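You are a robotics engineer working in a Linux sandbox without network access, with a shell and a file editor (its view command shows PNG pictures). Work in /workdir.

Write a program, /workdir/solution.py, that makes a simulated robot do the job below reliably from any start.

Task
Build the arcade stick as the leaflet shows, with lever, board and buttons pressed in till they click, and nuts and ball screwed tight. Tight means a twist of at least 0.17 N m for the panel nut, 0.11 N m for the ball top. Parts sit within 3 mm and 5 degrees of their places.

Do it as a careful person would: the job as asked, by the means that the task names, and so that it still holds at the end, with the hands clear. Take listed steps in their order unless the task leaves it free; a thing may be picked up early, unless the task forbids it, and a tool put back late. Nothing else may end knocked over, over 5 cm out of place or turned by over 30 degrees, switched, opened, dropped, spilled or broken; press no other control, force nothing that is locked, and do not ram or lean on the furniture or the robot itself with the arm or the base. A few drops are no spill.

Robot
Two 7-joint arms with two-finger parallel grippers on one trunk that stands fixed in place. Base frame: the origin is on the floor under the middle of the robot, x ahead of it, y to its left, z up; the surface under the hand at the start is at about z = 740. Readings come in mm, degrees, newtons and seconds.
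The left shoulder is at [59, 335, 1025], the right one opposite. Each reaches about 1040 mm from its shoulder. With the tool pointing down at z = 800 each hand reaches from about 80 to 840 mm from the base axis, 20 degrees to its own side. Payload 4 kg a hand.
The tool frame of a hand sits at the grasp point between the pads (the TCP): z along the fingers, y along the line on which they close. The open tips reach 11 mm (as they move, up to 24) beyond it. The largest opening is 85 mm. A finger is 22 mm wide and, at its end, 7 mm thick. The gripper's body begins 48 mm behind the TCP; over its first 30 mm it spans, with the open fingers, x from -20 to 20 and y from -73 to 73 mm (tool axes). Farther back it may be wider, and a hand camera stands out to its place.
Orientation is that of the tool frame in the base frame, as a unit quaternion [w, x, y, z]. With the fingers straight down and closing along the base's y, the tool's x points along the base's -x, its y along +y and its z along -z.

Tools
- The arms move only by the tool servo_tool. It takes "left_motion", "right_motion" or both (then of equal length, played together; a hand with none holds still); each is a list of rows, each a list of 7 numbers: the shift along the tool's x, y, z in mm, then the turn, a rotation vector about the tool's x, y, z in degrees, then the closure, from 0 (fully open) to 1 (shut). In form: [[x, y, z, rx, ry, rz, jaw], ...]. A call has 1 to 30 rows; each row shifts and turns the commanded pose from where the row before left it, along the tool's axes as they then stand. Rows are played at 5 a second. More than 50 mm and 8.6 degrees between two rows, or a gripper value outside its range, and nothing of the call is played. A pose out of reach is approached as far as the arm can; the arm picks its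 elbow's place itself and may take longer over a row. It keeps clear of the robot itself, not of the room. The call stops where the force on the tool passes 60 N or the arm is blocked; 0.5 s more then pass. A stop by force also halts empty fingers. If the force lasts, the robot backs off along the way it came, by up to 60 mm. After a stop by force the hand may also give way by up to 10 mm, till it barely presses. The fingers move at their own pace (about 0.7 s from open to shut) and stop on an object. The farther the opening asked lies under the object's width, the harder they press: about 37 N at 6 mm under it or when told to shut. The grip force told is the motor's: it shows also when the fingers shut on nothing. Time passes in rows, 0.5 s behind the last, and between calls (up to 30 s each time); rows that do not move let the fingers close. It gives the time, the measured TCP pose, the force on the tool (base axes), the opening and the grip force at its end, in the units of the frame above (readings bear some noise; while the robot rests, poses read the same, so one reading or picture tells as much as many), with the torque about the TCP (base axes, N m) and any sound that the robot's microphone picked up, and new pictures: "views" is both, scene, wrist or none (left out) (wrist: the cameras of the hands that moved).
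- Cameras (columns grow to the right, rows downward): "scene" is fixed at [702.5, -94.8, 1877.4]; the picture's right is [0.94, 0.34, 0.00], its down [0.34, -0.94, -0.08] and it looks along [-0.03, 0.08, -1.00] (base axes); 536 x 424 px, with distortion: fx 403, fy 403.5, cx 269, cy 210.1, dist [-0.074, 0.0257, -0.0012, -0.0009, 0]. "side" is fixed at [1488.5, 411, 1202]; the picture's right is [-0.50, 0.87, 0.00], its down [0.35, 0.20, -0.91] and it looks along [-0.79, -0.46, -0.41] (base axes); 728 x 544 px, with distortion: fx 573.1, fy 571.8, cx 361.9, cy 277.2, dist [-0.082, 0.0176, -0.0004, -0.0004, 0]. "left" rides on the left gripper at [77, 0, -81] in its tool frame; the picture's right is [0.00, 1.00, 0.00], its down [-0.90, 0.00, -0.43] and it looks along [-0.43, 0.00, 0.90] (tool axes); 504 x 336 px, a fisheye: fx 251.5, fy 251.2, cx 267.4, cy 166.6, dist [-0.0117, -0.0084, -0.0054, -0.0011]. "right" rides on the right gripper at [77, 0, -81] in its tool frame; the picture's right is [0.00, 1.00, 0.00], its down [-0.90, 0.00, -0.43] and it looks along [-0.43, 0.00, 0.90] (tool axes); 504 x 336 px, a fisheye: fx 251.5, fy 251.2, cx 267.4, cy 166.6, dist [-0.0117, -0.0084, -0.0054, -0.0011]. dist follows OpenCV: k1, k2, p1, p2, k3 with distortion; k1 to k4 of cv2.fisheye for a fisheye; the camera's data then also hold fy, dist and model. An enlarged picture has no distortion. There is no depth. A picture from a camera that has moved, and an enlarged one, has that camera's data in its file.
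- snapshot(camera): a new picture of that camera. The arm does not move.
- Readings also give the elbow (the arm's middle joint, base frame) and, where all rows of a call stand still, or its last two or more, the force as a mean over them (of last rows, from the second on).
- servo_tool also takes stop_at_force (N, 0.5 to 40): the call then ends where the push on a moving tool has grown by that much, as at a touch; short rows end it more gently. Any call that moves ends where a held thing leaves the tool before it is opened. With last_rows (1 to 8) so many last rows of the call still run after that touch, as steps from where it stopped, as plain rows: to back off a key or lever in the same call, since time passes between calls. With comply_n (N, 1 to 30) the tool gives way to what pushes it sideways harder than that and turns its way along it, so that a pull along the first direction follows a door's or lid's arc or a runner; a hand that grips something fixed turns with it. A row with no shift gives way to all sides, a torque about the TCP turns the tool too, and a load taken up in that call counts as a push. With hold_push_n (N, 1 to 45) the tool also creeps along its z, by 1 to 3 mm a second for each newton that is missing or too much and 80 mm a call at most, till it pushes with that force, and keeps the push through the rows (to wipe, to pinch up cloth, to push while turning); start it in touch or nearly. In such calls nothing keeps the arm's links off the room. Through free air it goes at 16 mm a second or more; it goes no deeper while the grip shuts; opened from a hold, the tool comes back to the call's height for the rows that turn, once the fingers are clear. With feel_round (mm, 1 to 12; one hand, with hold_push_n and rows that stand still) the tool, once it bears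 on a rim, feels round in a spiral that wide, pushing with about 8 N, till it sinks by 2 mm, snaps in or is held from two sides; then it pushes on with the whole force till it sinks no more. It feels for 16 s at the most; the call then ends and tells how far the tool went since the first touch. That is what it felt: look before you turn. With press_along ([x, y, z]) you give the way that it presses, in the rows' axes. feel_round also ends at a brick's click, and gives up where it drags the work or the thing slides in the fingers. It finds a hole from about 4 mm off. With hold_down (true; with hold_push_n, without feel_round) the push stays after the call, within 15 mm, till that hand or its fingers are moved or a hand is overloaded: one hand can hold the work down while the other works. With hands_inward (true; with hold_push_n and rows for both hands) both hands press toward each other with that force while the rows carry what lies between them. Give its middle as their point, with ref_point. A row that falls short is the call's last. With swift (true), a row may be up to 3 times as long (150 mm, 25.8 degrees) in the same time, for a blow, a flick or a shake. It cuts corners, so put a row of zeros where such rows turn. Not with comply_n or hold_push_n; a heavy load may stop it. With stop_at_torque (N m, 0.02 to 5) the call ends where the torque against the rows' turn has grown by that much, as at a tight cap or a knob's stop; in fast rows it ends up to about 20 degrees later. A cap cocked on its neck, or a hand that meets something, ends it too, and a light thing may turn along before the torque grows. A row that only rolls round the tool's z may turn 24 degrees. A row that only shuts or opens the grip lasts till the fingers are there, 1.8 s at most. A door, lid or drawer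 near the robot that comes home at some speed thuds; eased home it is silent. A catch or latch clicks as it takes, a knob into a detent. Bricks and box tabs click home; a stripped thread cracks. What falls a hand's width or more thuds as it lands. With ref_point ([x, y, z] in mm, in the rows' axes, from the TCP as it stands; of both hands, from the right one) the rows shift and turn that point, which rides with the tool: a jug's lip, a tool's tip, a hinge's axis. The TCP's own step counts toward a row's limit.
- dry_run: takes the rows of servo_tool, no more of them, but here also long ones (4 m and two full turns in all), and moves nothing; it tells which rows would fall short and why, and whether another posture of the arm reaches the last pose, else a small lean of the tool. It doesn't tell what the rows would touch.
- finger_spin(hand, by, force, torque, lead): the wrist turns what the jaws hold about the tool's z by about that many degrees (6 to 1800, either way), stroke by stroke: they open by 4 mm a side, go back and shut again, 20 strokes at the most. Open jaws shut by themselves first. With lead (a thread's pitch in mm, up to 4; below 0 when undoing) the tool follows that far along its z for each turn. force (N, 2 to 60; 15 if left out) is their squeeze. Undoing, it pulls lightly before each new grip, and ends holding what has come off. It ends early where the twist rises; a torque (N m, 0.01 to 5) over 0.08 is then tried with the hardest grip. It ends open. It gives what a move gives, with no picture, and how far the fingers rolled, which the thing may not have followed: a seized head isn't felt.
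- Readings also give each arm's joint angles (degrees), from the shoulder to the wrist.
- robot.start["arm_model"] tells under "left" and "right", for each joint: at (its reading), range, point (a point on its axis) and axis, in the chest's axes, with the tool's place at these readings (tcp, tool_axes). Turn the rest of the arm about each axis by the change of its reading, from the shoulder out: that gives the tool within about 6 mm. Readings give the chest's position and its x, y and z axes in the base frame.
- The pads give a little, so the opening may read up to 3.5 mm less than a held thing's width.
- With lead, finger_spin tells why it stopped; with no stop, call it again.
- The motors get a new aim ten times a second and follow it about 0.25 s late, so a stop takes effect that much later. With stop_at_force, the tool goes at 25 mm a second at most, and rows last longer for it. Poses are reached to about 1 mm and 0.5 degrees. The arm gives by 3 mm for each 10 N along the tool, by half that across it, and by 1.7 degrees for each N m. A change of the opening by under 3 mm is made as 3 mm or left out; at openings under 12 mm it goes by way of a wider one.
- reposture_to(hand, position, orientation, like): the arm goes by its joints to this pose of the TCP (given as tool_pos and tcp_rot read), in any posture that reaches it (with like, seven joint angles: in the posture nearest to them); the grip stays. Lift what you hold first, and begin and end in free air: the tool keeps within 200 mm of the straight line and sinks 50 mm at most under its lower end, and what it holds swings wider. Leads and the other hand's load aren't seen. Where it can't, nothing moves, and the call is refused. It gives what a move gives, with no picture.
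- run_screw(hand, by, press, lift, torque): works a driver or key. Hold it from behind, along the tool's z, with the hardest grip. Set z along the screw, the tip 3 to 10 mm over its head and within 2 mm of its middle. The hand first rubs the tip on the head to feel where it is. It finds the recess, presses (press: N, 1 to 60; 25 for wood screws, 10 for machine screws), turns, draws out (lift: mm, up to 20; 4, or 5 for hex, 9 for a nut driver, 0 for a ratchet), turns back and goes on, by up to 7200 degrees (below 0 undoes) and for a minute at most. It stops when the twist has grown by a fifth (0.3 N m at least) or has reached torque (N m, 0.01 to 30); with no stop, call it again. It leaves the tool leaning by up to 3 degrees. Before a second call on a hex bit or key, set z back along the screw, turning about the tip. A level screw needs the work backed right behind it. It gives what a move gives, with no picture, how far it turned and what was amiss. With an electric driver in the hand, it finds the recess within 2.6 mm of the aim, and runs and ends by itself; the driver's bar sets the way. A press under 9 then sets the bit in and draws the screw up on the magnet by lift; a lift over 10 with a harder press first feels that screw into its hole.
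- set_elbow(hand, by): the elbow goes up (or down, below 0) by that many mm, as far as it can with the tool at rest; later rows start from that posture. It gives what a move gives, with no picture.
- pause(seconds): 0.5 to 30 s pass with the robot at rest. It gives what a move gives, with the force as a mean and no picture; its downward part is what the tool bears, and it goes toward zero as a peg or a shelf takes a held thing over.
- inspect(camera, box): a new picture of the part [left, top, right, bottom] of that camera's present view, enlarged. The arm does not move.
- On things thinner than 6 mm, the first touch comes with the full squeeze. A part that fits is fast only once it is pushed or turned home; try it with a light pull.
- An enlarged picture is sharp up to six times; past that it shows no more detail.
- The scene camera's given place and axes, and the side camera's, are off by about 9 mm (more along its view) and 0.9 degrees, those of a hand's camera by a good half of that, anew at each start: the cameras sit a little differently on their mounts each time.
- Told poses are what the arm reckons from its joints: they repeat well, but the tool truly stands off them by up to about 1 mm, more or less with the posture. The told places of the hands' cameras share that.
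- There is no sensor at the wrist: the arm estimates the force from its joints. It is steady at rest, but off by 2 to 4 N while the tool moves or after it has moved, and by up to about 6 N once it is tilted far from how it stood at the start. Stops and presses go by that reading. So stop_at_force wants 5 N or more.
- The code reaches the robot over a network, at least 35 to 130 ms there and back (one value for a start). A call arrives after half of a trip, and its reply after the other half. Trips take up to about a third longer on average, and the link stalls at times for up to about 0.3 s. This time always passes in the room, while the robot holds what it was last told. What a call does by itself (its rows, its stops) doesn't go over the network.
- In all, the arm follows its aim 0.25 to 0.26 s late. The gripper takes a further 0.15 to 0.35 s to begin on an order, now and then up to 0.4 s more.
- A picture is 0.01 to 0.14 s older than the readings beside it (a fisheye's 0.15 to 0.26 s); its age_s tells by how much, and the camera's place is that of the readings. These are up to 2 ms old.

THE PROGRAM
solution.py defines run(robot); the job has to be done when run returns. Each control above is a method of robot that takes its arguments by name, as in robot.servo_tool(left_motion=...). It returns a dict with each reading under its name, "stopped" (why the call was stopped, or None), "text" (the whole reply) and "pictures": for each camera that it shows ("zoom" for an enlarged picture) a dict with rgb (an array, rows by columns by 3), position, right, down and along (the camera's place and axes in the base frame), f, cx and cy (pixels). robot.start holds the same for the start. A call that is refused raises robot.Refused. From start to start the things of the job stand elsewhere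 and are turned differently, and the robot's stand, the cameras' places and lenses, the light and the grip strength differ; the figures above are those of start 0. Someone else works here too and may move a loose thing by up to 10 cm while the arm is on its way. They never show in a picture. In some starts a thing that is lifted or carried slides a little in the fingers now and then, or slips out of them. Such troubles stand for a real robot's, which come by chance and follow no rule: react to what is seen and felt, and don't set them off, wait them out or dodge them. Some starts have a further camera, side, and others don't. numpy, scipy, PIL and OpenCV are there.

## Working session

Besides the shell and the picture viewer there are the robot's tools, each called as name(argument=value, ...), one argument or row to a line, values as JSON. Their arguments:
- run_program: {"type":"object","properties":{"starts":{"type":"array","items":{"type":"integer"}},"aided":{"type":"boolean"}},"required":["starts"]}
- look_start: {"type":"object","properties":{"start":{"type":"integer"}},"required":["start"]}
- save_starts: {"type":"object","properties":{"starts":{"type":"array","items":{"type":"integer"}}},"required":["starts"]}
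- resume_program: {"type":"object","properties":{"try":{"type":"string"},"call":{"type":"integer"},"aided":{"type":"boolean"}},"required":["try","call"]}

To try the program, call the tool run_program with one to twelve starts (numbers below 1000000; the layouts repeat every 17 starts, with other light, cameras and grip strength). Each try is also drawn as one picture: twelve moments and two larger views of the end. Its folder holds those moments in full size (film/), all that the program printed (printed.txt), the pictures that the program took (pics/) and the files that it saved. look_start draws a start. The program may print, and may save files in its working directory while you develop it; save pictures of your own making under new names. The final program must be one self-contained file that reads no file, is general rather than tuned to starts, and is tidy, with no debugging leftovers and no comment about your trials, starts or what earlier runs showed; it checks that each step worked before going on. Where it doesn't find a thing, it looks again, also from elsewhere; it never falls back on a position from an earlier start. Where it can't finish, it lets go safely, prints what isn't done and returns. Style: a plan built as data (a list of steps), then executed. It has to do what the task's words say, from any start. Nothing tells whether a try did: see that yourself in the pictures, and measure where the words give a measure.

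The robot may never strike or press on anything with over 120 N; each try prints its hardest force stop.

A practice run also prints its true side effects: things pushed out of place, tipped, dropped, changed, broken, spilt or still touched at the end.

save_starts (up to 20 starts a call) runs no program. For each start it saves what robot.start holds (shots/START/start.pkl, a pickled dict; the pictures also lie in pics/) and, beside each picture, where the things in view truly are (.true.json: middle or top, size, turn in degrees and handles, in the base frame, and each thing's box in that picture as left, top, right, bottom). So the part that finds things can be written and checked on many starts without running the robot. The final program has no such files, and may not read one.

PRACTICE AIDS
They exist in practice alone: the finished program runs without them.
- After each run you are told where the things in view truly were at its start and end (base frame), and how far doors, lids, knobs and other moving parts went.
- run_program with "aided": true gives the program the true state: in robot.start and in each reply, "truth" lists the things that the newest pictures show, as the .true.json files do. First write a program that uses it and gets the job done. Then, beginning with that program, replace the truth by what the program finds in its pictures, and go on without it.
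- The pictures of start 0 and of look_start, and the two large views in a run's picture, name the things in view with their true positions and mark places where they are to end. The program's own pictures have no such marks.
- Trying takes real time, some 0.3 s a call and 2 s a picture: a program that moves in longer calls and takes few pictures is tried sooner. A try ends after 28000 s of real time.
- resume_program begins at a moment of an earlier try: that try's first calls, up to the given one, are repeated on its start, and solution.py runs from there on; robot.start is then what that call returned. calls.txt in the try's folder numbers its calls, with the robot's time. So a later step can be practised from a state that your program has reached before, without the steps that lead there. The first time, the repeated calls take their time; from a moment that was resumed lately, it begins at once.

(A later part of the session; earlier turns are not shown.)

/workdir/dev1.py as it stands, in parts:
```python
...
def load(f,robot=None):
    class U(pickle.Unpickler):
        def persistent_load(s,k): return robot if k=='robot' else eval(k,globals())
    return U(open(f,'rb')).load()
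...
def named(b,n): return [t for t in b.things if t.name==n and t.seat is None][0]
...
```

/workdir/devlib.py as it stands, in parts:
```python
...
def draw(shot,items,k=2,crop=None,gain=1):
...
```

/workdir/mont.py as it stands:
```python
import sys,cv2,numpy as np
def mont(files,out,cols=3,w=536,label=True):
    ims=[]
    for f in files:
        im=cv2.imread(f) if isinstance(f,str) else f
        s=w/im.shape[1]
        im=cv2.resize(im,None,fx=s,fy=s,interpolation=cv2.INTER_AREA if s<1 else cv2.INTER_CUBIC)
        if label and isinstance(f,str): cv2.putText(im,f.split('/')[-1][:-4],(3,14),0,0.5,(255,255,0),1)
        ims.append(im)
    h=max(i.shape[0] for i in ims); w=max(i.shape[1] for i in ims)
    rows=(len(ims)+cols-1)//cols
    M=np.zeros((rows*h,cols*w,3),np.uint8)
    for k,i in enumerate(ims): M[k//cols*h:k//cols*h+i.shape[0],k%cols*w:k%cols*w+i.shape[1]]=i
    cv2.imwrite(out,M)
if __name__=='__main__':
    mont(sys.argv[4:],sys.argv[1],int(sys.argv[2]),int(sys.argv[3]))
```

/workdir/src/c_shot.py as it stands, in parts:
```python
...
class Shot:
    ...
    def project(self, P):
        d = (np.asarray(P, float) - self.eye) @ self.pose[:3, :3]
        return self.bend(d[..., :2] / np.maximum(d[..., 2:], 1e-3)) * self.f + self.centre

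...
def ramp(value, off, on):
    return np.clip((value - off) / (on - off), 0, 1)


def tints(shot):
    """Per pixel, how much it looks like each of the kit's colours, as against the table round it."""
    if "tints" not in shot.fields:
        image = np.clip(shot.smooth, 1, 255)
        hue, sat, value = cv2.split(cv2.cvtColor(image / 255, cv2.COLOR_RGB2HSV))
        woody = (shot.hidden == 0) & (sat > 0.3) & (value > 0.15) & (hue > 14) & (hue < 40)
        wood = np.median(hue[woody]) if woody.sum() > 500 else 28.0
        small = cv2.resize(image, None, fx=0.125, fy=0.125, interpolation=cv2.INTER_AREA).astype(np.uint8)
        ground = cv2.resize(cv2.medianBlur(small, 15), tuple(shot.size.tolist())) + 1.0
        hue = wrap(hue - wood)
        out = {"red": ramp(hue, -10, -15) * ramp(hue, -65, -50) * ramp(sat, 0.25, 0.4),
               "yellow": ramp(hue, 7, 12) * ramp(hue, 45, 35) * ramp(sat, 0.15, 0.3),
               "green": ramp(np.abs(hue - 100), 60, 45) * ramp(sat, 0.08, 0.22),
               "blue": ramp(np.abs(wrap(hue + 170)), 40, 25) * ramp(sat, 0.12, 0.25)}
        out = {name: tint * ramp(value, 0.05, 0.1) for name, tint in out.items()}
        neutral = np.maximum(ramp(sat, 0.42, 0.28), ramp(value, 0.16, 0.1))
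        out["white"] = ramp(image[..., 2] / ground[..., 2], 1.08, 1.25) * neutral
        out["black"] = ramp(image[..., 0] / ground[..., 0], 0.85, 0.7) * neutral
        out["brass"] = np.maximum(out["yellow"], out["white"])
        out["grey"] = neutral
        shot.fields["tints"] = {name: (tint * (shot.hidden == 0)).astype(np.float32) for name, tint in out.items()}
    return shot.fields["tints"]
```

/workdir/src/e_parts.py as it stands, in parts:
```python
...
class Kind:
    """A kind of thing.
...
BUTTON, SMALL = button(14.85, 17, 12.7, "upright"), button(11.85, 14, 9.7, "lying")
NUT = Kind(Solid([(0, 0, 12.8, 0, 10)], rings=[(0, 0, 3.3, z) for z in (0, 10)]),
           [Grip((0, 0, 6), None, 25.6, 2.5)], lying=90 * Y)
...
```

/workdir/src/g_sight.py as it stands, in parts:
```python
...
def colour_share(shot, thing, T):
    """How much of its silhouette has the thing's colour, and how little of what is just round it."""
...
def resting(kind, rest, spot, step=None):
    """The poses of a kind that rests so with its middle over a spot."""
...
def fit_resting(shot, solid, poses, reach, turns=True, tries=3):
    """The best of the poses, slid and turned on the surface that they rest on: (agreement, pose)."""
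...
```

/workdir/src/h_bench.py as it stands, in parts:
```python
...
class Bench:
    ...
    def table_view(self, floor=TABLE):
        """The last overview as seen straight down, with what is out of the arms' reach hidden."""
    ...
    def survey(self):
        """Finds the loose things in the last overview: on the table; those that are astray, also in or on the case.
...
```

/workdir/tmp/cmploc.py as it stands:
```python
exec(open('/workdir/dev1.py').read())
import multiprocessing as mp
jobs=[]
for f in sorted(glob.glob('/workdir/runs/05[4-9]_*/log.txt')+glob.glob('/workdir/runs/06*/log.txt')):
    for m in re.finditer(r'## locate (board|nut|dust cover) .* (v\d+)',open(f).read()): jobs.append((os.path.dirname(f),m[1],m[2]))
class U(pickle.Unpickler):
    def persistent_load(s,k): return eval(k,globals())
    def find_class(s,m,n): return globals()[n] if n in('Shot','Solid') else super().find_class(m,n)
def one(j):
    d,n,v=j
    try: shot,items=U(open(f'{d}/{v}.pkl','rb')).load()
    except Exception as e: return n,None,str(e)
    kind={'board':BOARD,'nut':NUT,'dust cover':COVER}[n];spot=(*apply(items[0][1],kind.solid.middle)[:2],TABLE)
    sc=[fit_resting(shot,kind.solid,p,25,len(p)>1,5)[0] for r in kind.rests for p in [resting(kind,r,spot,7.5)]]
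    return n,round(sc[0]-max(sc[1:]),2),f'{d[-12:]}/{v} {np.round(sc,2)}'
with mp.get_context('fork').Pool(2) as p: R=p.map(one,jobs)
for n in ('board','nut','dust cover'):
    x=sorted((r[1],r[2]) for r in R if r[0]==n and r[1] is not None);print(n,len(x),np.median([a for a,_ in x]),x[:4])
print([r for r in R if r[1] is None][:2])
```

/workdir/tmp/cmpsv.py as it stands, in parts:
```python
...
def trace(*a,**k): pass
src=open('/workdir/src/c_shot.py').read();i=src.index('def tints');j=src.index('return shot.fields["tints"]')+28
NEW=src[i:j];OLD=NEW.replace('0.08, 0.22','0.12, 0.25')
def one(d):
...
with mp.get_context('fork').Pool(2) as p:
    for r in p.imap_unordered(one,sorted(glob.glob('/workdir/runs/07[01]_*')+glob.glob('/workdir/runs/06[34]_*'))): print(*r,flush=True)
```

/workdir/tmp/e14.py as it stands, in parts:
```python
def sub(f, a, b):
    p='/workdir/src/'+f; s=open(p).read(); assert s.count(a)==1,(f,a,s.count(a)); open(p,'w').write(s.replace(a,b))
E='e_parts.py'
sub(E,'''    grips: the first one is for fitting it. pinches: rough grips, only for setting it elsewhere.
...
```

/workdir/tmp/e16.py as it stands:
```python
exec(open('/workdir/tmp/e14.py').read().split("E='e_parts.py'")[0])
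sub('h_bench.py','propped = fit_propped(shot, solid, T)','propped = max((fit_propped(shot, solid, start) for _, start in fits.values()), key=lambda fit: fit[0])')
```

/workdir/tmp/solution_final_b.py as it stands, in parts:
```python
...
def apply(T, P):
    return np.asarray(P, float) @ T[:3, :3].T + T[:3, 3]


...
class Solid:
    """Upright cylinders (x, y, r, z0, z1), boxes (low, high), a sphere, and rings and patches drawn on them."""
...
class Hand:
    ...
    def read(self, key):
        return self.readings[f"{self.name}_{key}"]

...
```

run_program(
  starts=[138,145,149],
)

```text
start 138: the program ran to its end; ended at 950 s after 497 calls; force stops 0; side effects: none; picture: runs/072_start138/film.png
truly, at the start (base frame, mm): arcade stick case middle [706.0, 298.0, 773.0], turned 80.0 degrees; top panel middle [989.0, 201.0, 754.0], turned 177.0 degrees; shaft sleeve middle [369.0, 361.0, 760.0], turned -26.0 degrees; dust cover middle [737.0, 97.0, 746.0], turned -87.0 degrees; lever unit middle [919.0, -91.0, 766.0], turned 108.0 degrees; encoder board middle [967.0, 6.0, 746.0], turned 20.0 degrees; arcade button middle [379.0, 78.0, 757.0], turned 134.0 degrees; arcade button middle [410.0, 220.0, 757.0], turned 27.0 degrees; arcade button middle [336.0, 143.0, 757.0], turned 44.0 degrees; arcade button middle [504.0, 29.0, 757.0], turned 40.0 degrees; arcade button middle [282.0, -67.0, 757.0], turned -148.0 degrees; arcade button middle [308.0, 364.0, 757.0], turned 145.0 degrees; arcade button middle [609.0, 111.0, 757.0], turned -49.0 degrees; arcade button middle [562.0, 225.0, 757.0], turned -93.0 degrees; small button middle [270.0, 92.0, 753.0], turned 66.0 degrees; small button middle [469.0, 289.0, 753.0], turned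 168.0 degrees
truly, at the end (base frame, mm): arcade stick case middle [642.0, 353.0, 773.0], turned 111.0 degrees; top panel middle [989.0, 201.0, 754.0], turned 177.0 degrees; shaft sleeve middle [369.0, 361.0, 760.0], turned -26.0 degrees; dust cover middle [531.0, 103.0, 746.0], turned -51.0 degrees; lever unit middle [694.0, 285.0, 792.0], turned 111.0 degrees; encoder board middle [627.0, 273.0, 760.0], turned -69.0 degrees; arcade button middle [379.0, 78.0, 757.0], turned 134.0 degrees; arcade button middle [410.0, 220.0, 757.0], turned 27.0 degrees; arcade button middle [336.0, 143.0, 757.0], turned 44.0 degrees; arcade button middle [506.0, 28.0, 757.0], turned 39.0 degrees; arcade button middle [282.0, -67.0, 757.0], turned -148.0 degrees; arcade button middle [308.0, 364.0, 757.0], turned 145.0 degrees; arcade button middle [609.0, 111.0, 757.0], turned -49.0 degrees; arcade button middle [562.0, 225.0, 757.0], turned -93.0 degrees; small button middle [270.0, 92.0, 753.0], turned 66.0 degrees; small button middle [469.0, 289.0, 753.0], turned 168.0 degrees
done find the parts
done set the case out
done fit the lever
done flip board
done fit the board
done flip cover
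done fetch cover
done flip nut
done flip nut
done fetch nut

start 145: the program ran to its end; ended at 1248 s after 681 calls; force stops 0; side effects: none; picture: runs/072_start145/film.png
truly, at the start (base frame, mm): arcade stick case middle [638.0, 102.0, 773.0], turned 179.0 degrees; top panel middle [961.0, 135.0, 754.0], turned 163.0 degrees; shaft sleeve middle [710.0, 249.0, 760.0], turned 72.0 degrees; dust cover middle [311.0, 53.0, 746.0], turned -44.0 degrees; lever unit middle [1002.0, -206.0, 766.0], turned -41.0 degrees; encoder board middle [894.0, -123.0, 746.0], turned 158.0 degrees; arcade button middle [462.0, 183.0, 757.0], turned 160.0 degrees; arcade button middle [346.0, 324.0, 757.0], turned -61.0 degrees; arcade button middle [236.0, -17.0, 757.0], turned 177.0 degrees; arcade button middle [406.0, -58.0, 757.0], turned -7.0 degrees; arcade button middle [292.0, 177.0, 757.0], turned 14.0 degrees; arcade button middle [766.0, -29.0, 757.0], turned 175.0 degrees; arcade button middle [302.0, -15.0, 757.0], turned -151.0 degrees; arcade button middle [363.0, -210.0, 757.0], turned -37.0 degrees; small button middle [663.0, -43.0, 753.0], turned -35.0 degrees; small button middle [368.0, 226.0, 753.0], turned -167.0 degrees
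truly, at the end (base frame, mm): arcade stick case middle [584.0, 153.0, 773.0], turned 163.0 degrees; top panel middle [961.0, 135.0, 754.0], turned 163.0 degrees; shaft sleeve middle [710.0, 249.0, 760.0], turned 72.0 degrees; dust cover middle [447.0, 16.0, 746.0], turned -143.0 degrees; lever unit middle [670.0, 152.0, 792.0], turned 163.0 degrees; encoder board middle [639.0, 92.0, 760.0], turned 163.0 degrees; arcade button middle [340.0, -120.0, 757.0], turned 160.0 degrees; arcade button middle [346.0, 324.0, 757.0], turned -61.0 degrees; arcade button middle [236.0, -17.0, 757.0], turned 177.0 degrees; arcade button middle [406.0, -58.0, 757.0], turned -7.0 degrees; arcade button middle [292.0, 177.0, 757.0], turned 14.0 degrees; arcade button middle [766.0, -29.0, 757.0], turned 175.0 degrees; arcade button middle [302.0, -15.0, 757.0], turned -151.0 degrees; arcade button middle [363.0, -210.0, 757.0], turned -37.0 degrees; small button middle [663.0, -43.0, 753.0], turned -35.0 degrees; small button middle [368.0, 226.0, 753.0], turned -167.0 degrees
done find the parts
done set the case out
done fit the lever
flip board: the fingers missed the board
done flip board
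done fit the board
done flip cover
done fetch cover
done flip nut
done flip nut
done fetch nut

start 149: the program ran to its end; ended at 2457 s after 1049 calls; force stops 0; side effects: none; picture: runs/072_start149/film.png
truly, at the start (base frame, mm): arcade stick case middle [681.0, 6.0, 773.0], turned 176.0 degrees; top panel middle [989.0, 51.0, 754.0], turned -173.0 degrees; shaft sleeve middle [487.0, -156.0, 760.0], turned -82.0 degrees; dust cover middle [368.0, 241.0, 746.0], turned 71.0 degrees; lever unit middle [967.0, -178.0, 766.0], turned 62.0 degrees; encoder board middle [818.0, -142.0, 746.0], turned 2.0 degrees; arcade button middle [575.0, -132.0, 757.0], turned -6.0 degrees; arcade button middle [373.0, 66.0, 757.0], turned -77.0 degrees; arcade button middle [423.0, -86.0, 757.0], turned -159.0 degrees; arcade button middle [489.0, -12.0, 757.0], turned -121.0 degrees; arcade button middle [437.0, 53.0, 757.0], turned 98.0 degrees; arcade button middle [403.0, -8.0, 757.0], turned 69.0 degrees; arcade button middle [572.0, 155.0, 757.0], turned -51.0 degrees; arcade button middle [262.0, -79.0, 757.0], turned -81.0 degrees; small button middle [731.0, -144.0, 753.0], turned -46.0 degrees; small button middle [316.0, -145.0, 753.0], turned -102.0 degrees
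truly, at the end (base frame, mm): arcade stick case middle [608.0, 142.0, 773.0], turned -141.0 degrees; top panel middle [608.0, 142.0, 792.0], turned -141.0 degrees; shaft sleeve middle [657.0, 212.0, 805.0], turned -11.0 degrees; dust cover middle [657.0, 212.0, 800.0], turned 136.0 degrees; lever unit middle [657.0, 212.0, 792.0], turned 39.0 degrees; encoder board middle [689.0, 153.0, 760.0], turned -141.0 degrees; arcade button middle [613.0, 168.0, 785.0], turned -28.0 degrees; arcade button middle [588.0, 199.0, 785.0], turned -67.0 degrees; arcade button middle [591.0, 133.0, 785.0], turned 149.0 degrees; arcade button middle [566.0, 164.0, 785.0], turned -110.0 degrees; arcade button middle [536.0, 140.0, 785.0], turned 105.0 degrees; arcade button middle [561.0, 109.0, 785.0], turned 110.0 degrees; arcade button middle [501.0, 121.0, 785.0], turned 46.0 degrees; arcade button middle [526.0, 90.0, 785.0], turned -7.0 degrees; small button middle [628.0, 86.0, 785.0], turned -107.0 degrees; small button middle [598.0, 62.0, 785.0], turned 67.0 degrees
fit the lever: the lever has shifted in the fingers
fit the lever: the lever has shifted in the fingers
fit the board: the board has slipped out of the fingers
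fit the nut: the nut has slipped out of the fingers
All steps are done.
```

```bash
cd /workdir; for s in 138 145; do echo == $s; sed -n '/FLIPPED/,$p' runs/072_start$s/log.txt | grep -E '^## (FLIP|FETCH|survey|stage|locate (board|nut|dust)|took|load|TROUBLE|lost)' | cut -c1-130; done; echo == 149; sed -n '/board has slipped/,/checkpoint s4/p' runs/072_start149/log.txt | grep -E '^## (FLIP|FETCH|survey|stage|locate (board|nut|dust)|took|load|TROUBLE|lost)' | cut -c1-130
```

```text
== 138
## FLIPPED board
## survey []  leaflet>53@[618, -171, 873]u case>85@[647, 355, 773]u board>471@[513, 99, 746]u
## locate board 0.93 [-0.56 -0.84 13. ] 180.00 v013
## stage board left 60 [ 0.41 0.23 -0.88] [-0.76 -0.44 -0.47] [360.63 -86.75 757. ]
## locate board 0.89 [-0.68 0.26 0. ] 0.09 v014
## took board 59.80 60
## load board 0.78 0.41 [-0.89 0.15 -0.11] [-0.1 -2.39 0.31] v015
## stage board left 60 [ 0.41 0.23 -0.88] [ 0.44 -0.76 -0.47] [535. 105. 740.]
## locate board 0.82 [-1.02 -0.85 0. ] 0.15 v016
## took board 59.80 60
## load board 0.88 -0.00 [ 0.05 -0.28 0.17] [-0.01 1.32 0.13] v017
## locate board 0.82 [-0.58 1.02 0. ] 0.04 v018
## took board 33.90 34
## load board 0.76 -0.64 [-0.35 0.38 0. ] [0.02 0.02 0.32] v021
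## stage dust cover right 19.20 [ 0.77 0.  -0.64] [-0.33 0.57 -0.75] [487.15 139.93 759.03]
## locate dust cover 0.93 [-4.26 0.47 0. ] 0.00 v022
## took dust cover 19.90 19.20
## load dust cover 0.89 -0.04 [-0.36 -0.05 0.16] [0.04 0.28 0.1 ] v023
## FLIPPED dust cover
## survey []  dust cover>254@[488, 116, 746]u
## locate dust cover 0.82 [-1.32 -1.28 11.4 ] 180.00 v024
## stage dust cover left 38 [ 0.63 0.63 -0.45] [ 0.29 0.65 -0.7 ] [532.28 100.29 758.07]
## locate dust cover 0.90 [-0.34 0.41 0. ] 0.00 v025
## took dust cover 35.30 38
## load dust cover 0.88 1.67 [ 1.29 -0.01 -0.1 ] [-0.04 -1.21 -0.05] v026
## stage dust cover left 38 [-0.13 -0.22 -0.97] [-0.73 -0.42 -0.54] [355.05 -14.97 740. ]
## locate dust cover 0.89 [ -0.87  2.39 -18.07] 72.00 v027
## locate dust cover 0.77 [ 0.15 -0.18 0. ] 0.00 v028
## took dust cover 19.90 19.20
## FETCHED dust cover 19.90
## load dust cover 0.82 1.41 [ 0.41 0.14 -0.4 ] [-0.06 -1.  0.01] v029
## load dust cover 0.80 0.75 [-0.42 -0.15 0.2 ] [-0.05 0.45 0. ] v030
## stage nut left 25.60 [ 0.47 -0.  -0.88] [ 0.44 0.76 -0.47] [402.5  19.33 752.8 ]
## locate nut 0.85 [-0.38 -1.19 0. ] 0.00 v031
## took nut 23.10 25.60
## load nut 0.59 -0.09 [0.16 0.6 0.04] [ 0.01 -5.65 0.08] v032
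## FLIPPED nut
## survey []  dust cover>46@[532, 103, 746]u nut>54@[403, 14, 753]l
## stage nut left 25.60 [ 0.47 -0.  -0.88] [-0.44 -0.76 -0.47] [262.5 175.67 752.8 ]
## locate nut 0.89 [0.65 0.35 0. ] 0.00 v033
## took nut 24.50 25.60
## load nut 0.51 -1.17 [-0.74 -0.23 -0.1 ] [-0.04 -0.22 -0.04] v034
## FLIPPED nut
## survey []  nut>216@[267, 183, 753]l
## stage nut left 25.60 [-0.36 -0.76 -0.54] [-0.27 -0.47 -0.84] [445. 135. 740.]
## locate nut 0.72 [-0.48 0.36 0. ] 3.32 v035
## took nut 23.10 25.60
## load nut 0.55 1.66 [0.93 0.26 0.02] [0.15 1.15 0.01] v036
## locate nut 0.87 [-1.04 -2.21 0. ] 0.00 v037
## took nut 24.80 25.60
## FETCHED nut 24.80
## load nut 0.83 -1.02 [-0.76 -0.25 -0.3 ] [ 0.08 1.36 -0. ] v038
## load nut 0.83 -0.25 [-0.16 0.19 0.1 ] [ 0.07 -0.72 0. ] v039
== 145
## FLIPPED board
## survey []  board>301@[532, -53, 746]u
## locate board 0.94 [-3.7  1.23 13. ] 180.00 v019
## stage board left 60 [ 0.24 -0.41 -0.88] [ 0.  -0.88 -0.47] [580. 336.5 757. ]
## locate board 0.85 [-0.77 0.39 0. ] 0.09 v020
## took board 60.00 60
## load board 0.86 0.11 [0.13 0.29 0.13] [-0.13 0.16 0.05] v021
## stage board left 60 [ 0.  0.47 -0.88] [ 0.  -0.88 -0.47] [535. 360. 740.]
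## locate board 0.83 [0.56 0.05 0. ] 0.34 v022
## took board 60.00 60
## load board 0.87 -0.55 [-0.86 -0.05 0.75] [-0.1  0.76 -0.05] v023
## locate board 0.87 [-0.62 1.69 0. ] 0.57 v024
## took board 34.00 34
## load board 0.81 -0.65 [ 0.26 -0.15 -0. ] [-0.31 0.04 -0.16] v027
## stage dust cover left 19.20 [ 0. 0. -1.] [ 0. 0. -1.] [504.97 -30.05 740. ]
## locate dust cover 0.77 [-0.03 -0.5 -0. ] 0.00 v028
## took dust cover 20.00 19.20
## load dust cover 0.81 0.02 [-0.13 -0.14 0.2 ] [-0.06 -0.67 -0.11] v029
## stage dust cover left 19.20 [ 0. 0. -1.] [ 0. 0. -1.] [564.95 -30.03 740. ]
## locate dust cover 0.79 [ 0.51 -0.68 0. ] 0.00 v030
## took dust cover 19.20 19.20
## load dust cover 0.84 -0.40 [-0.6 -0.23 0.3 ] [-0.11 -0.66 0. ] v031
## stage dust cover left 19.20 [ 0.41 0.23 -0.88] [-0.77 -0.45 -0.45] [275.07 87.15 759.03]
## locate dust cover 0.91 [ 1.38 -0.55 0. ] 0.00 v032
## took dust cover 20.00 19.20
## load dust cover 0.87 0.44 [ 0.19 -0.23 0.01] [-0.03 -0.22 -0.02] v033
## FLIPPED dust cover
## survey []  dust cover>44@[302, 96, 746]u
## locate dust cover 0.85 [ 0.09 -2.76 11.4 ] 180.00 v034
## stage dust cover right 38 [-0.63 0.63 -0.45] [ 0.42 -0.57 -0.7 ] [457.28  4.71 758.07]
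## locate dust cover 0.92 [-0.21 0.91 0. ] 0.00 v035
## took dust cover 37.60 38
## load dust cover 0.93 0.90 [ 0.4 -0.04 -0.13] [ 0.  0.05 -0.01] v036
## stage dust cover right 38 [-0.23 0.41 -0.88] [-0.35 0.6 -0.72] [505.03 29.95 740. ]
## locate dust cover 0.91 [-11.14 11.14 -18.07] 72.00 v037
## locate dust cover 0.79 [0.74 0.05 0. ] 0.00 v038
## took dust cover 19.60 19.20
## FETCHED dust cover 19.60
## load dust cover 0.85 0.17 [-0.13 -0.15 -0.3 ] [-0.12 -0.43 0. ] v039
## load dust cover 0.86 0.33 [ 0.37 0.01 -0. ] [-0.03 -0.13 0. ] v040
## stage nut right 25.60 [ 0. 0. -1.] [ 0. 0. -1.] [535. -30. 740.]
## locate nut 0.93 [-0.54 -3.39 0. ] 0.00 v041
## took nut 24.80 25.60
## load nut 0.87 -1.39 [-1.17 0.12 -0.1 ] [0.15 1.34 0. ] v042
## stage nut right 25.60 [-0.23 0.41 -0.88] [-0.76 0.44 -0.47] [275.67 92.5 752.8 ]
## locate nut 0.93 [0.92 0.34 0. ] 0.00 v043
## took nut 23.20 25.60
## load nut 0.58 -1.17 [-0.97 0.04 0.09] [-0.01 -3.89 0.01] v044
## FLIPPED nut
## survey []  dust cover>166@[447, 16, 746]u nut>218@[281, 90, 745]u
## stage nut right 25.60 [ 0. 0. -1.] [ 0. 0. -1.] [340. 105. 740.]
## locate nut 0.65 [-5.31 2.58 12.8 ] 93.74 v045
## stage nut left 25.60 [ 0. 0. -1.] [ 0. 0. -1.] [535. -30. 740.]
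## locate nut 0.91 [2.64 1.58 0. ] 0.00 v046
## took nut 24.00 25.60
## load nut 0.89 -1.01 [-0.35 -0.15 -0.2 ] [ 0.11 0.57 -0.09] v047
## stage nut right 25.60 [-0.23 0.41 -0.88] [-0.44 0.76 -0.47] [ 262.5 -205.67 752.8 ]
## locate nut 0.92 [-0.27 0.67 0. ] 0.00 v048
## took nut 24.00 25.60
## load nut 0.55 -0.55 [-0.55 0.03 0.08] [ 0.15 -4.98 0.04] v049
## FLIPPED nut
## survey ['nut'] 
## survey ['nut'] 
## stage nut left 25.60 [-0.41 0.23 -0.88] [ 0.76 0.44 -0.47] [580.  0. 740.]
## locate nut 0.74 [ 1.39 -1.53 0. ] 0.70 v051
## took nut 23.20 25.60
## load nut 0.90 2.32 [0.84 0.16 0.23] [ 0.04 -3.52 0.08] v052
## locate nut 0.90 [ 1.66 -0.53 0. ] 0.00 v053
## took nut 23.20 25.60
## FETCHED nut 23.20
## load nut 0.87 -0.63 [-0.11 0.02 -0. ] [-0.  0.68 0. ] v054
## load nut 0.85 -0.57 [0.09 0.02 0.1 ] [-0.01 -0.06 0. ] v055
== 149
## TROUBLE fit the board the board has slipped out of the fingers 
## survey []  board>534@[309, 3, 746]u
## locate board 0.83 [ 0.4 -0.95 0. ] 0.25 v021
## took board 34.00 34
## load board 0.81 -0.40 [ 0.15 -0.3  0. ] [ 0.01 -1.55 -0.1 ] v024
```

```bash
cd /workdir && grep -E "look round" runs/072_start145/log.txt; grep -B12 -m1 "survey \['nut'\]" runs/072_start145/log.txt | cut -c1-110; n=$(grep -B12 -m1 "survey \['nut'\]" runs/072_start145/log.txt | grep snapshot | sed 's/.*pic//'); ls runs/072_start145/pics/*scene.png | tail -2; python3 mont.py tmp/m.png 2 750 $(ls runs/072_start145/pics/*scene.png | tail -1) runs/072_start145/v050.jpg
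```

```text
## look round 320 -330 [] v050
611 t1132.0 reposture_to position=[320.2, -421.9, 931.7] -> r [320.4,-422.1,931.4] F[0.7,-0.7,-2.1] M[0.47,0.2
612 t1136.6 reposture_to position=[270.0, -630.0, 1110.0] -> r [269.5,-630.4,1110.1] F[0.2,-0.3,-1.1] M[0.25,0
613 tNone snapshot camera=scene pic118
614 tNone inspect camera=scene box=[0, 0, 184, 147] pic119
615 tNone inspect camera=scene box=[0, 138, 184, 285] pic120
616 tNone inspect camera=scene box=[0, 277, 184, 424] pic121
617 tNone inspect camera=scene box=[176, 0, 360, 147] pic122
618 tNone inspect camera=scene box=[176, 138, 360, 285] pic123
619 tNone inspect camera=scene box=[176, 277, 360, 424] pic124
620 tNone inspect camera=scene box=[352, 0, 536, 147] pic125
621 tNone inspect camera=scene box=[352, 138, 536, 285] pic126
622 tNone inspect camera=scene box=[352, 277, 536, 424] pic127
## survey ['nut'] 
runs/072_start145/pics/660_scene.png
runs/072_start145/pics/670_scene.png
```

View /workdir/tmp/m.png

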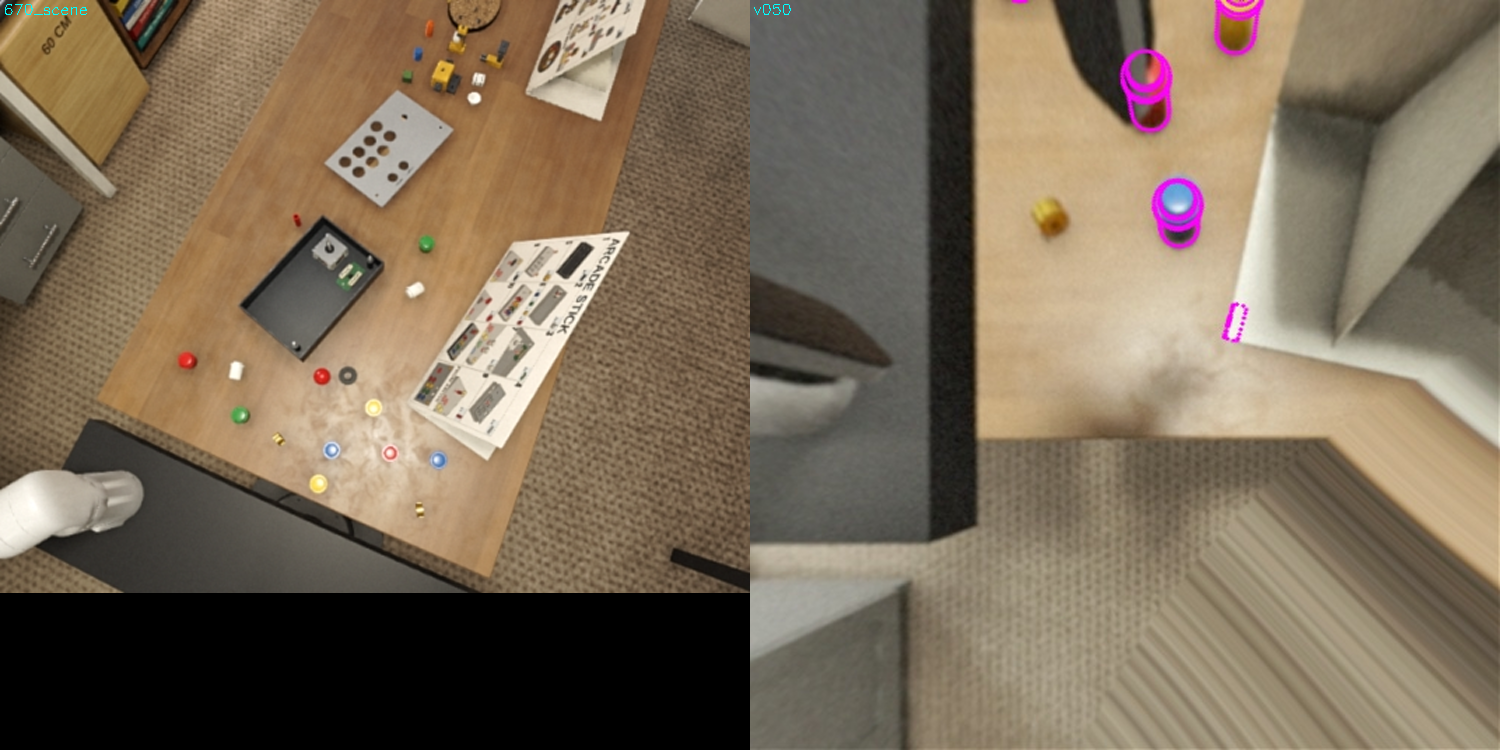

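```bash
cd /workdir && cat > tmp/tnut.py <<'EOF'
exec(open('/workdir/tmp/cmploc.py').read().split('def one')[0])
def trace(*a,**k): pass
class U2(U):
    def persistent_load(s,k): return None if k=='robot' else eval(k,globals())
    def find_class(s,m,n): return globals()[n] if n in globals() and isinstance(globals()[n],type) else pickle.Unpickler.find_class(s,m,n)
ims=[]
for run,pts in (('072_start145',[(281,90),(262,-206)]),('072_start138',[(403,14),(267,183)])):
    D=f'/workdir/runs/{run}/';b=U2(open(D+'flip_nut.pkl','rb')).load()
    views=[b.table_view()]+([U2(open(D+'v050.pkl','rb')).load()[0]] if '145' in run else [])
    t=named(b,'nut')
    for k,view in enumerate(views):
        if k: view.hidden[:]=0
        for p in pts[k:]:
            p=np.array([*p,740.]);s,T=fit_resting(view,t.solid,resting(NUT,'lying',p),15);m=apply(T,t.solid.middle)
            print(run,k,m.round(),round(s,2),round(colour_share(view,t,T),2),[round(x,2) for x,_ in sightings(view,t,[view.project(m)],740)])
            a=draw(view,[(t.solid,T)],300,(m,30));r=view.rgb;view.rgb=np.dstack([tints(view)['brass']*255]*3);d=draw(view,[],300,(m,30));view.rgb=r;ims.append(np.vstack([a,d]))
    _s=sightings
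    def sightings(view,thing,spots,floor):
        o=_s(view,thing,spots,floor)
        if thing.kind is NUT and floor==740: print('spot dist',[np.linalg.norm(np.array(spots)-view.project(np.array([*p,752.])),axis=1).min().round() for p in pts],[(round(s,2),apply(T,t.solid.middle).round().tolist()) for s,T in sorted(o,key=lambda x:-x[0])[:12]])
        return o
    b.survey();sightings=_s
cv2.imwrite('tmp/m.png',np.hstack(ims))
EOF
python3 tmp/tnut.py
```

```text
072_start145 0 [282.  88. 753.] 0.52 0.91 [0.3, 0.38]
072_start145 0 [ 268. -206.  753.] 0.36 0.54 [0.23, 0.11]
072_start145 1 [ 267. -213.  753.] 0.78 0.32 []
spot dist [np.float64(6.0), np.float64(9.0)] [(0.76, [409.0, -58.0, 745.0]), (0.75, [362.0, -210.0, 745.0]), (0.74, [238.0, -18.0, 745.0]), (0.74, [303.0, -18.0, 745.0]), (0.39, [356.0, 226.0, 753.0]), (0.39, [408.0, -70.0, 753.0]), (0.37, [294.0, -23.0, 753.0]), (0.37, [242.0, -8.0, 753.0]), (0.37, [668.0, -51.0, 753.0]), (0.35, [675.0, -50.0, 745.0]), (0.35, [363.0, -210.0, 753.0]), (0.33, [364.0, 228.0, 745.0])]
072_start138 0 [403.  14. 753.] 0.56 0.84 [0.21, 0.39]
072_start138 0 [266. 170. 753.] 0.28 0.01 []
spot dist [np.float64(5.0), np.float64(5.0)] [(0.89, [506.0, 27.0, 745.0]), (0.75, [608.0, 110.0, 745.0]), (0.7, [336.0, 143.0, 745.0]), (0.67, [563.0, 224.0, 745.0]), (0.45, [380.0, 77.0, 745.0]), (0.42, [464.0, 286.0, 753.0]), (0.41, [512.0, 17.0, 753.0]), (0.39, [403.0, 14.0, 753.0]), (0.38, [277.0, 103.0, 753.0]), (0.33, [463.0, 294.0, 745.0]), (0.31, [271.0, 97.0, 745.0]), (0.31, [381.0, 77.0, 753.0])]
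```

View /workdir/tmp/m.png

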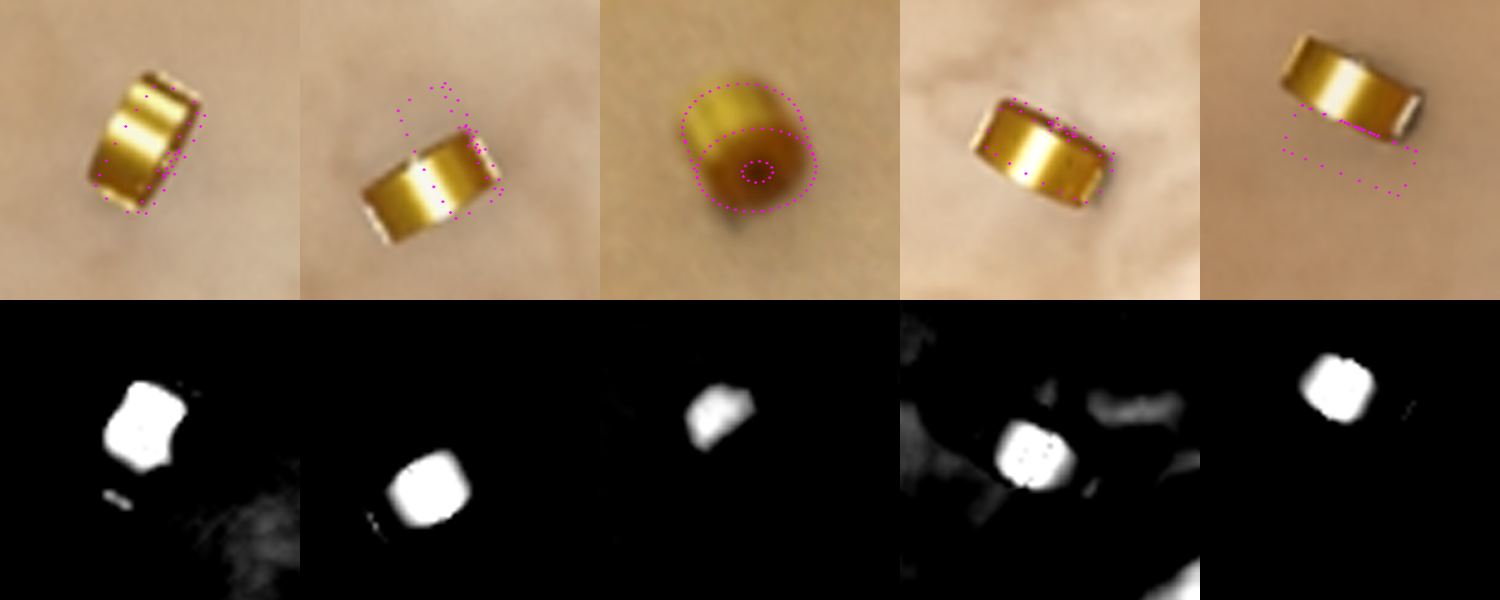

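```bash
cd /workdir && cat > tmp/tnut2.py <<'EOF'
exec(open('/workdir/tmp/cmploc.py').read().split('def one')[0])
def nut(h,r): return Kind(Solid([(0,0,r,0,h)],rings=[(0,0,3.3,z) for z in (0,h)]),lying=90*Y)
L=[U(open(f'/workdir/runs/{f}.pkl','rb')).load() for f in ('072_start138/v035','072_start145/v051','072_start145/v045')]
Up=[U(open(f'{d}/{v}.pkl','rb')).load() for d,n,v in jobs if n=='nut'][:24:2]
for h,r in itertools.product((10,11,11.5,12,12.5),(12.8,13)):
    k=nut(h,r);o=[]
    for S,rest in ((L,'lying'),(Up,'upright')):
        o.append(np.mean([fit_resting(sh,k.solid,p,10,len(p)>1,5)[0] for sh,it in S for p in [resting(k,rest,(*apply(it[0][1],NUT.solid.middle)[:2],740),7.5)]]))
    print(h,r,np.round(o,3).tolist())
EOF
python3 tmp/tnut2.py; for f in runs/06[12]_*/log.txt runs/072_start149/log.txt; do awk '/^## load nut/{p=1;printf "%s ",$0;next} /^## spun/{if(p)print substr($0,4,22);p=0} p&&/^## (down|felt)/{printf "|%s ",substr($0,4)}' $f; done | sed -E 's/\[[^]]*\] v[0-9]+//' | cut -c1-190
```

```text
10 12.8 [0.705, 0.909]
10 13 [0.653, 0.914]
11 12.8 [0.78, 0.911]
11 13 [0.684, 0.905]
11.5 12.8 [0.764, 0.91]
11.5 13 [0.672, 0.899]
12 12.8 [0.728, 0.894]
12 13 [0.635, 0.882]
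12.5 12.8 [0.669, 0.87]
12.5 13 [0.596, 0.855]
## load nut 0.84 -0.74 [-0.35 0.12 -0. ]  |down 5.91 [-0.78 0.56] spun 910.00  []
## load nut 0.86 -0.64 [-0.39 -0.14 0. ]  |down 12.22 [ 0.43 -0.52] |felt 6.11 [-2.17 1.68] spun 880.00  []
## load nut 0.88 -1.06 [-0.69 0.21 0. ]  |down 11.91 [ 0.26 -0.1 ] |felt 5.80 [-3.44 0. ] spun 880.00  []
## load nut 0.82 -1.28 [-0.76 -0.1  0. ]  |down 6.01 [-0.54 0.17] spun 890.00  []
## load nut 0.88 -0.77 [-0.55 -0.02 0. ]  |down 6.12 [-0.52 0.36] spun 880.00  []
## load nut 0.81 -0.50 [-0.38 -0.17 -0. ]  |down 5.80 [-0.53 -0.66] spun 940.00  []
## load nut 0.89 -1.20 [-0.81 0.18 0.2 ]  ## load nut 0.90 0.29 [ 0.24 -0.01 -0.5 ] [-0.1  0.27 0.12] v004 |down 2.90 [-0.26 0.11] |down 1.51 [-0.19 -0.22] |down 0.44 [ 0.1 -0.08] ## load nu
## load nut 0.86 -0.35 [-0.07 -0.08 -0. ]  |down 5.80 [-0.21 0.7 ] spun 900.00  []
## load nut 0.85 -0.92 [-0.44 -0.07 -0. ]  |down 5.80 [-0.3  0.79] spun 910.00  []
## load nut 0.85 -0.57 [-0.38 -0.1  0. ]  |down 5.70 [-0.14 0.68] spun 880.00  []
## load nut 0.83 -0.81 [-1.31 -0.2  0.59]  ## load nut 0.84 -0.84 [-0.68 -0.05 -0. ] [-0.01 1.26 0. ] v030 |down 12.01 [ 0.63 -0.11] |felt 5.91 [-2.27 1.89] spun 860.00  []
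## load nut 0.83 -0.89 [-0.48 -0.2  0. ]  |down 11.80 [-0.03 -0.34] |felt 5.80 [-2.53 0.26] spun 950.00  []
## load nut 0.81 -0.68 [-0.33 0.08 -0. ]  |down 5.70 [-0.04 0.07] spun 860.00  []
## load nut 0.82 -1.02 [-0.49 -0.19 -0. ]  |down 6.21 [-1.06 -0.6 ] spun 940.00  []
## load nut 0.86 -0.58 [-0.23 0.2 -0. ]  |down 12.00 [0.72 0.15] |felt 5.50 [-2.38 -0.05] spun 930.00  []
## load nut 0.82 -0.87 [-0.5 -0.09 0. ]  |down 12.00 [ 0.72 -0.63] |felt 5.40 [-1.48 2.67] spun 880.00  []
## load nut 0.84 -1.14 [-0.51 0.19 0. ]  |down 5.60 [-0.24 -0.13] spun 910.00  []
## load nut 0.89 -0.29 [-0.01 0.03 -0. ]  |down 11.11 [0.06 0.84] |felt 5.61 [-0.24 1.44] spun 860.00  []
## load nut 0.85 -1.13 [-0.65 -0.03 -0.1 ]  |down 6.41 [-0.61 0.53] spun 920.00  []
## load nut 0.84 -0.61 [-0.21 -0.15 0. ]  |down 14.80 [ 0.23 -0.52] |felt 8.60 [-1.17 2.48] |down 8.60 [0. 0.] |felt 7.30 [-1.  0.1] spun 870.00  []
```

```bash
cd /workdir && sed -i 's/(0, 0, 12.8, 0, 10)\], rings=\[(0, 0, 3.3, z) for z in (0, 10)\]/(0, 0, 12.8, 0, 11)], rings=[(0, 0, 3.3, z) for z in (0, 11)]/' src/e_parts.py && grep -n "^NUT" src/e_parts.py && python3 tmp/tnut.py | cut -c1-420
```

```text
86:NUT = Kind(Solid([(0, 0, 12.8, 0, 11)], rings=[(0, 0, 3.3, z) for z in (0, 11)]),
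072_start145 0 [281.  89. 753.] 0.55 0.95 [0.29, 0.42]
072_start145 0 [ 268. -209.  753.] 0.41 0.63 [0.23, 0.21]
072_start145 1 [ 267. -214.  753.] 0.77 0.28 []
spot dist [np.float64(6.0), np.float64(9.0)] [(0.75, [362.0, -210.0, 746.0]), (0.75, [408.0, -58.0, 746.0]), (0.75, [238.0, -18.0, 746.0]), (0.74, [303.0, -18.0, 746.0]), (0.43, [281.0, 89.0, 753.0]), (0.39, [357.0, 226.0, 753.0]), (0.36, [669.0, -52.0, 753.0]), (0.36, [675.0, -49.0, 746.0]), (0.34, [312.0, -13.0, 753.0]), (0.34, [362.0, -211.0, 753.0]), (0.34, [404.0, -69.0, 753.0]), (0.33, [238.0, -17.0, 753.0])]
072_start138 0 [402.  14. 753.] 0.63 0.93 [0.21, 0.47]
072_start138 0 [269. 182. 753.] 0.37 0.75 [0.17, 0.3]
spot dist [np.float64(5.0), np.float64(5.0)] [(0.88, [506.0, 27.0, 746.0]), (0.74, [608.0, 110.0, 746.0]), (0.69, [336.0, 143.0, 746.0]), (0.67, [563.0, 224.0, 746.0]), (0.47, [402.0, 14.0, 753.0]), (0.46, [381.0, 77.0, 746.0]), (0.42, [465.0, 287.0, 753.0]), (0.36, [276.0, 103.0, 753.0]), (0.35, [507.0, 38.0, 753.0]), (0.33, [335.0, 140.0, 753.0]), (0.33, [463.0, 294.0, 746.0]), (0.32, [271.0, 97.0, 746.0])]
```

```bash
cd /workdir && cat > tmp/e17.py <<'EOF'
exec(open('/workdir/tmp/e14.py').read().split("E='e_parts.py'")[0])
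sub('c_shot.py','''        out["brass"] = np.maximum(out["yellow"], out["white"])''',
'''        golden = ramp(hue, -5, 0) * ramp(image[..., 2] / ground[..., 2] * ground[..., 0] / image[..., 0], 0.55, 0.4)
        out["brass"] = np.max([out["yellow"], out["white"], golden], 0)''')
EOF
python3 tmp/e17.py; python3 tmp/tnut.py | grep -v spot; sed -i "s#OLD=NEW.replace('0.08, 0.22','0.12, 0.25')#OLD=NEW.replace('0.08, 0.22','0.12, 0.25').replace(', golden]',']')#; s#sorted(glob.glob('/workdir/runs/07\[01\]_\*')+glob.glob('/workdir/runs/06\[34\]_\*'))#sorted(glob.glob('/workdir/runs/07[01]_*')+glob.glob('/workdir/runs/064_*'))[::-1][:16]#" tmp/cmpsv.py; timeout 540 python3 tmp/cmpsv.py
```

```text
072_start145 0 [281.  89. 753.] 0.55 1.0 [0.38, 0.43]
072_start145 0 [ 268. -209.  753.] 0.41 1.0 [0.34, 0.32]
072_start145 1 [ 267. -214.  753.] 0.77 0.86 [0.55, 0.55]
072_start138 0 [402.  14. 753.] 0.63 1.0 [0.34, 0.51]
072_start138 0 [269. 182. 753.] 0.37 1.0 [0.32, 0.3]
148 [] [] tumbled: []
149 [] [] tumbled: []
147 [] [] tumbled: []
146 [] [] tumbled: []
145 [] [] tumbled: []
144 [] [] tumbled: []
143 [] [] tumbled: []
142 [] [] tumbled: []
141 [] [] tumbled: []
140 [] [] tumbled: []
139 [] [] tumbled: []
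138 [] [] tumbled: []
137 [] [] tumbled: []
136 [] [] tumbled: []
135 [] [] tumbled: []
134 [] [] tumbled: []
```

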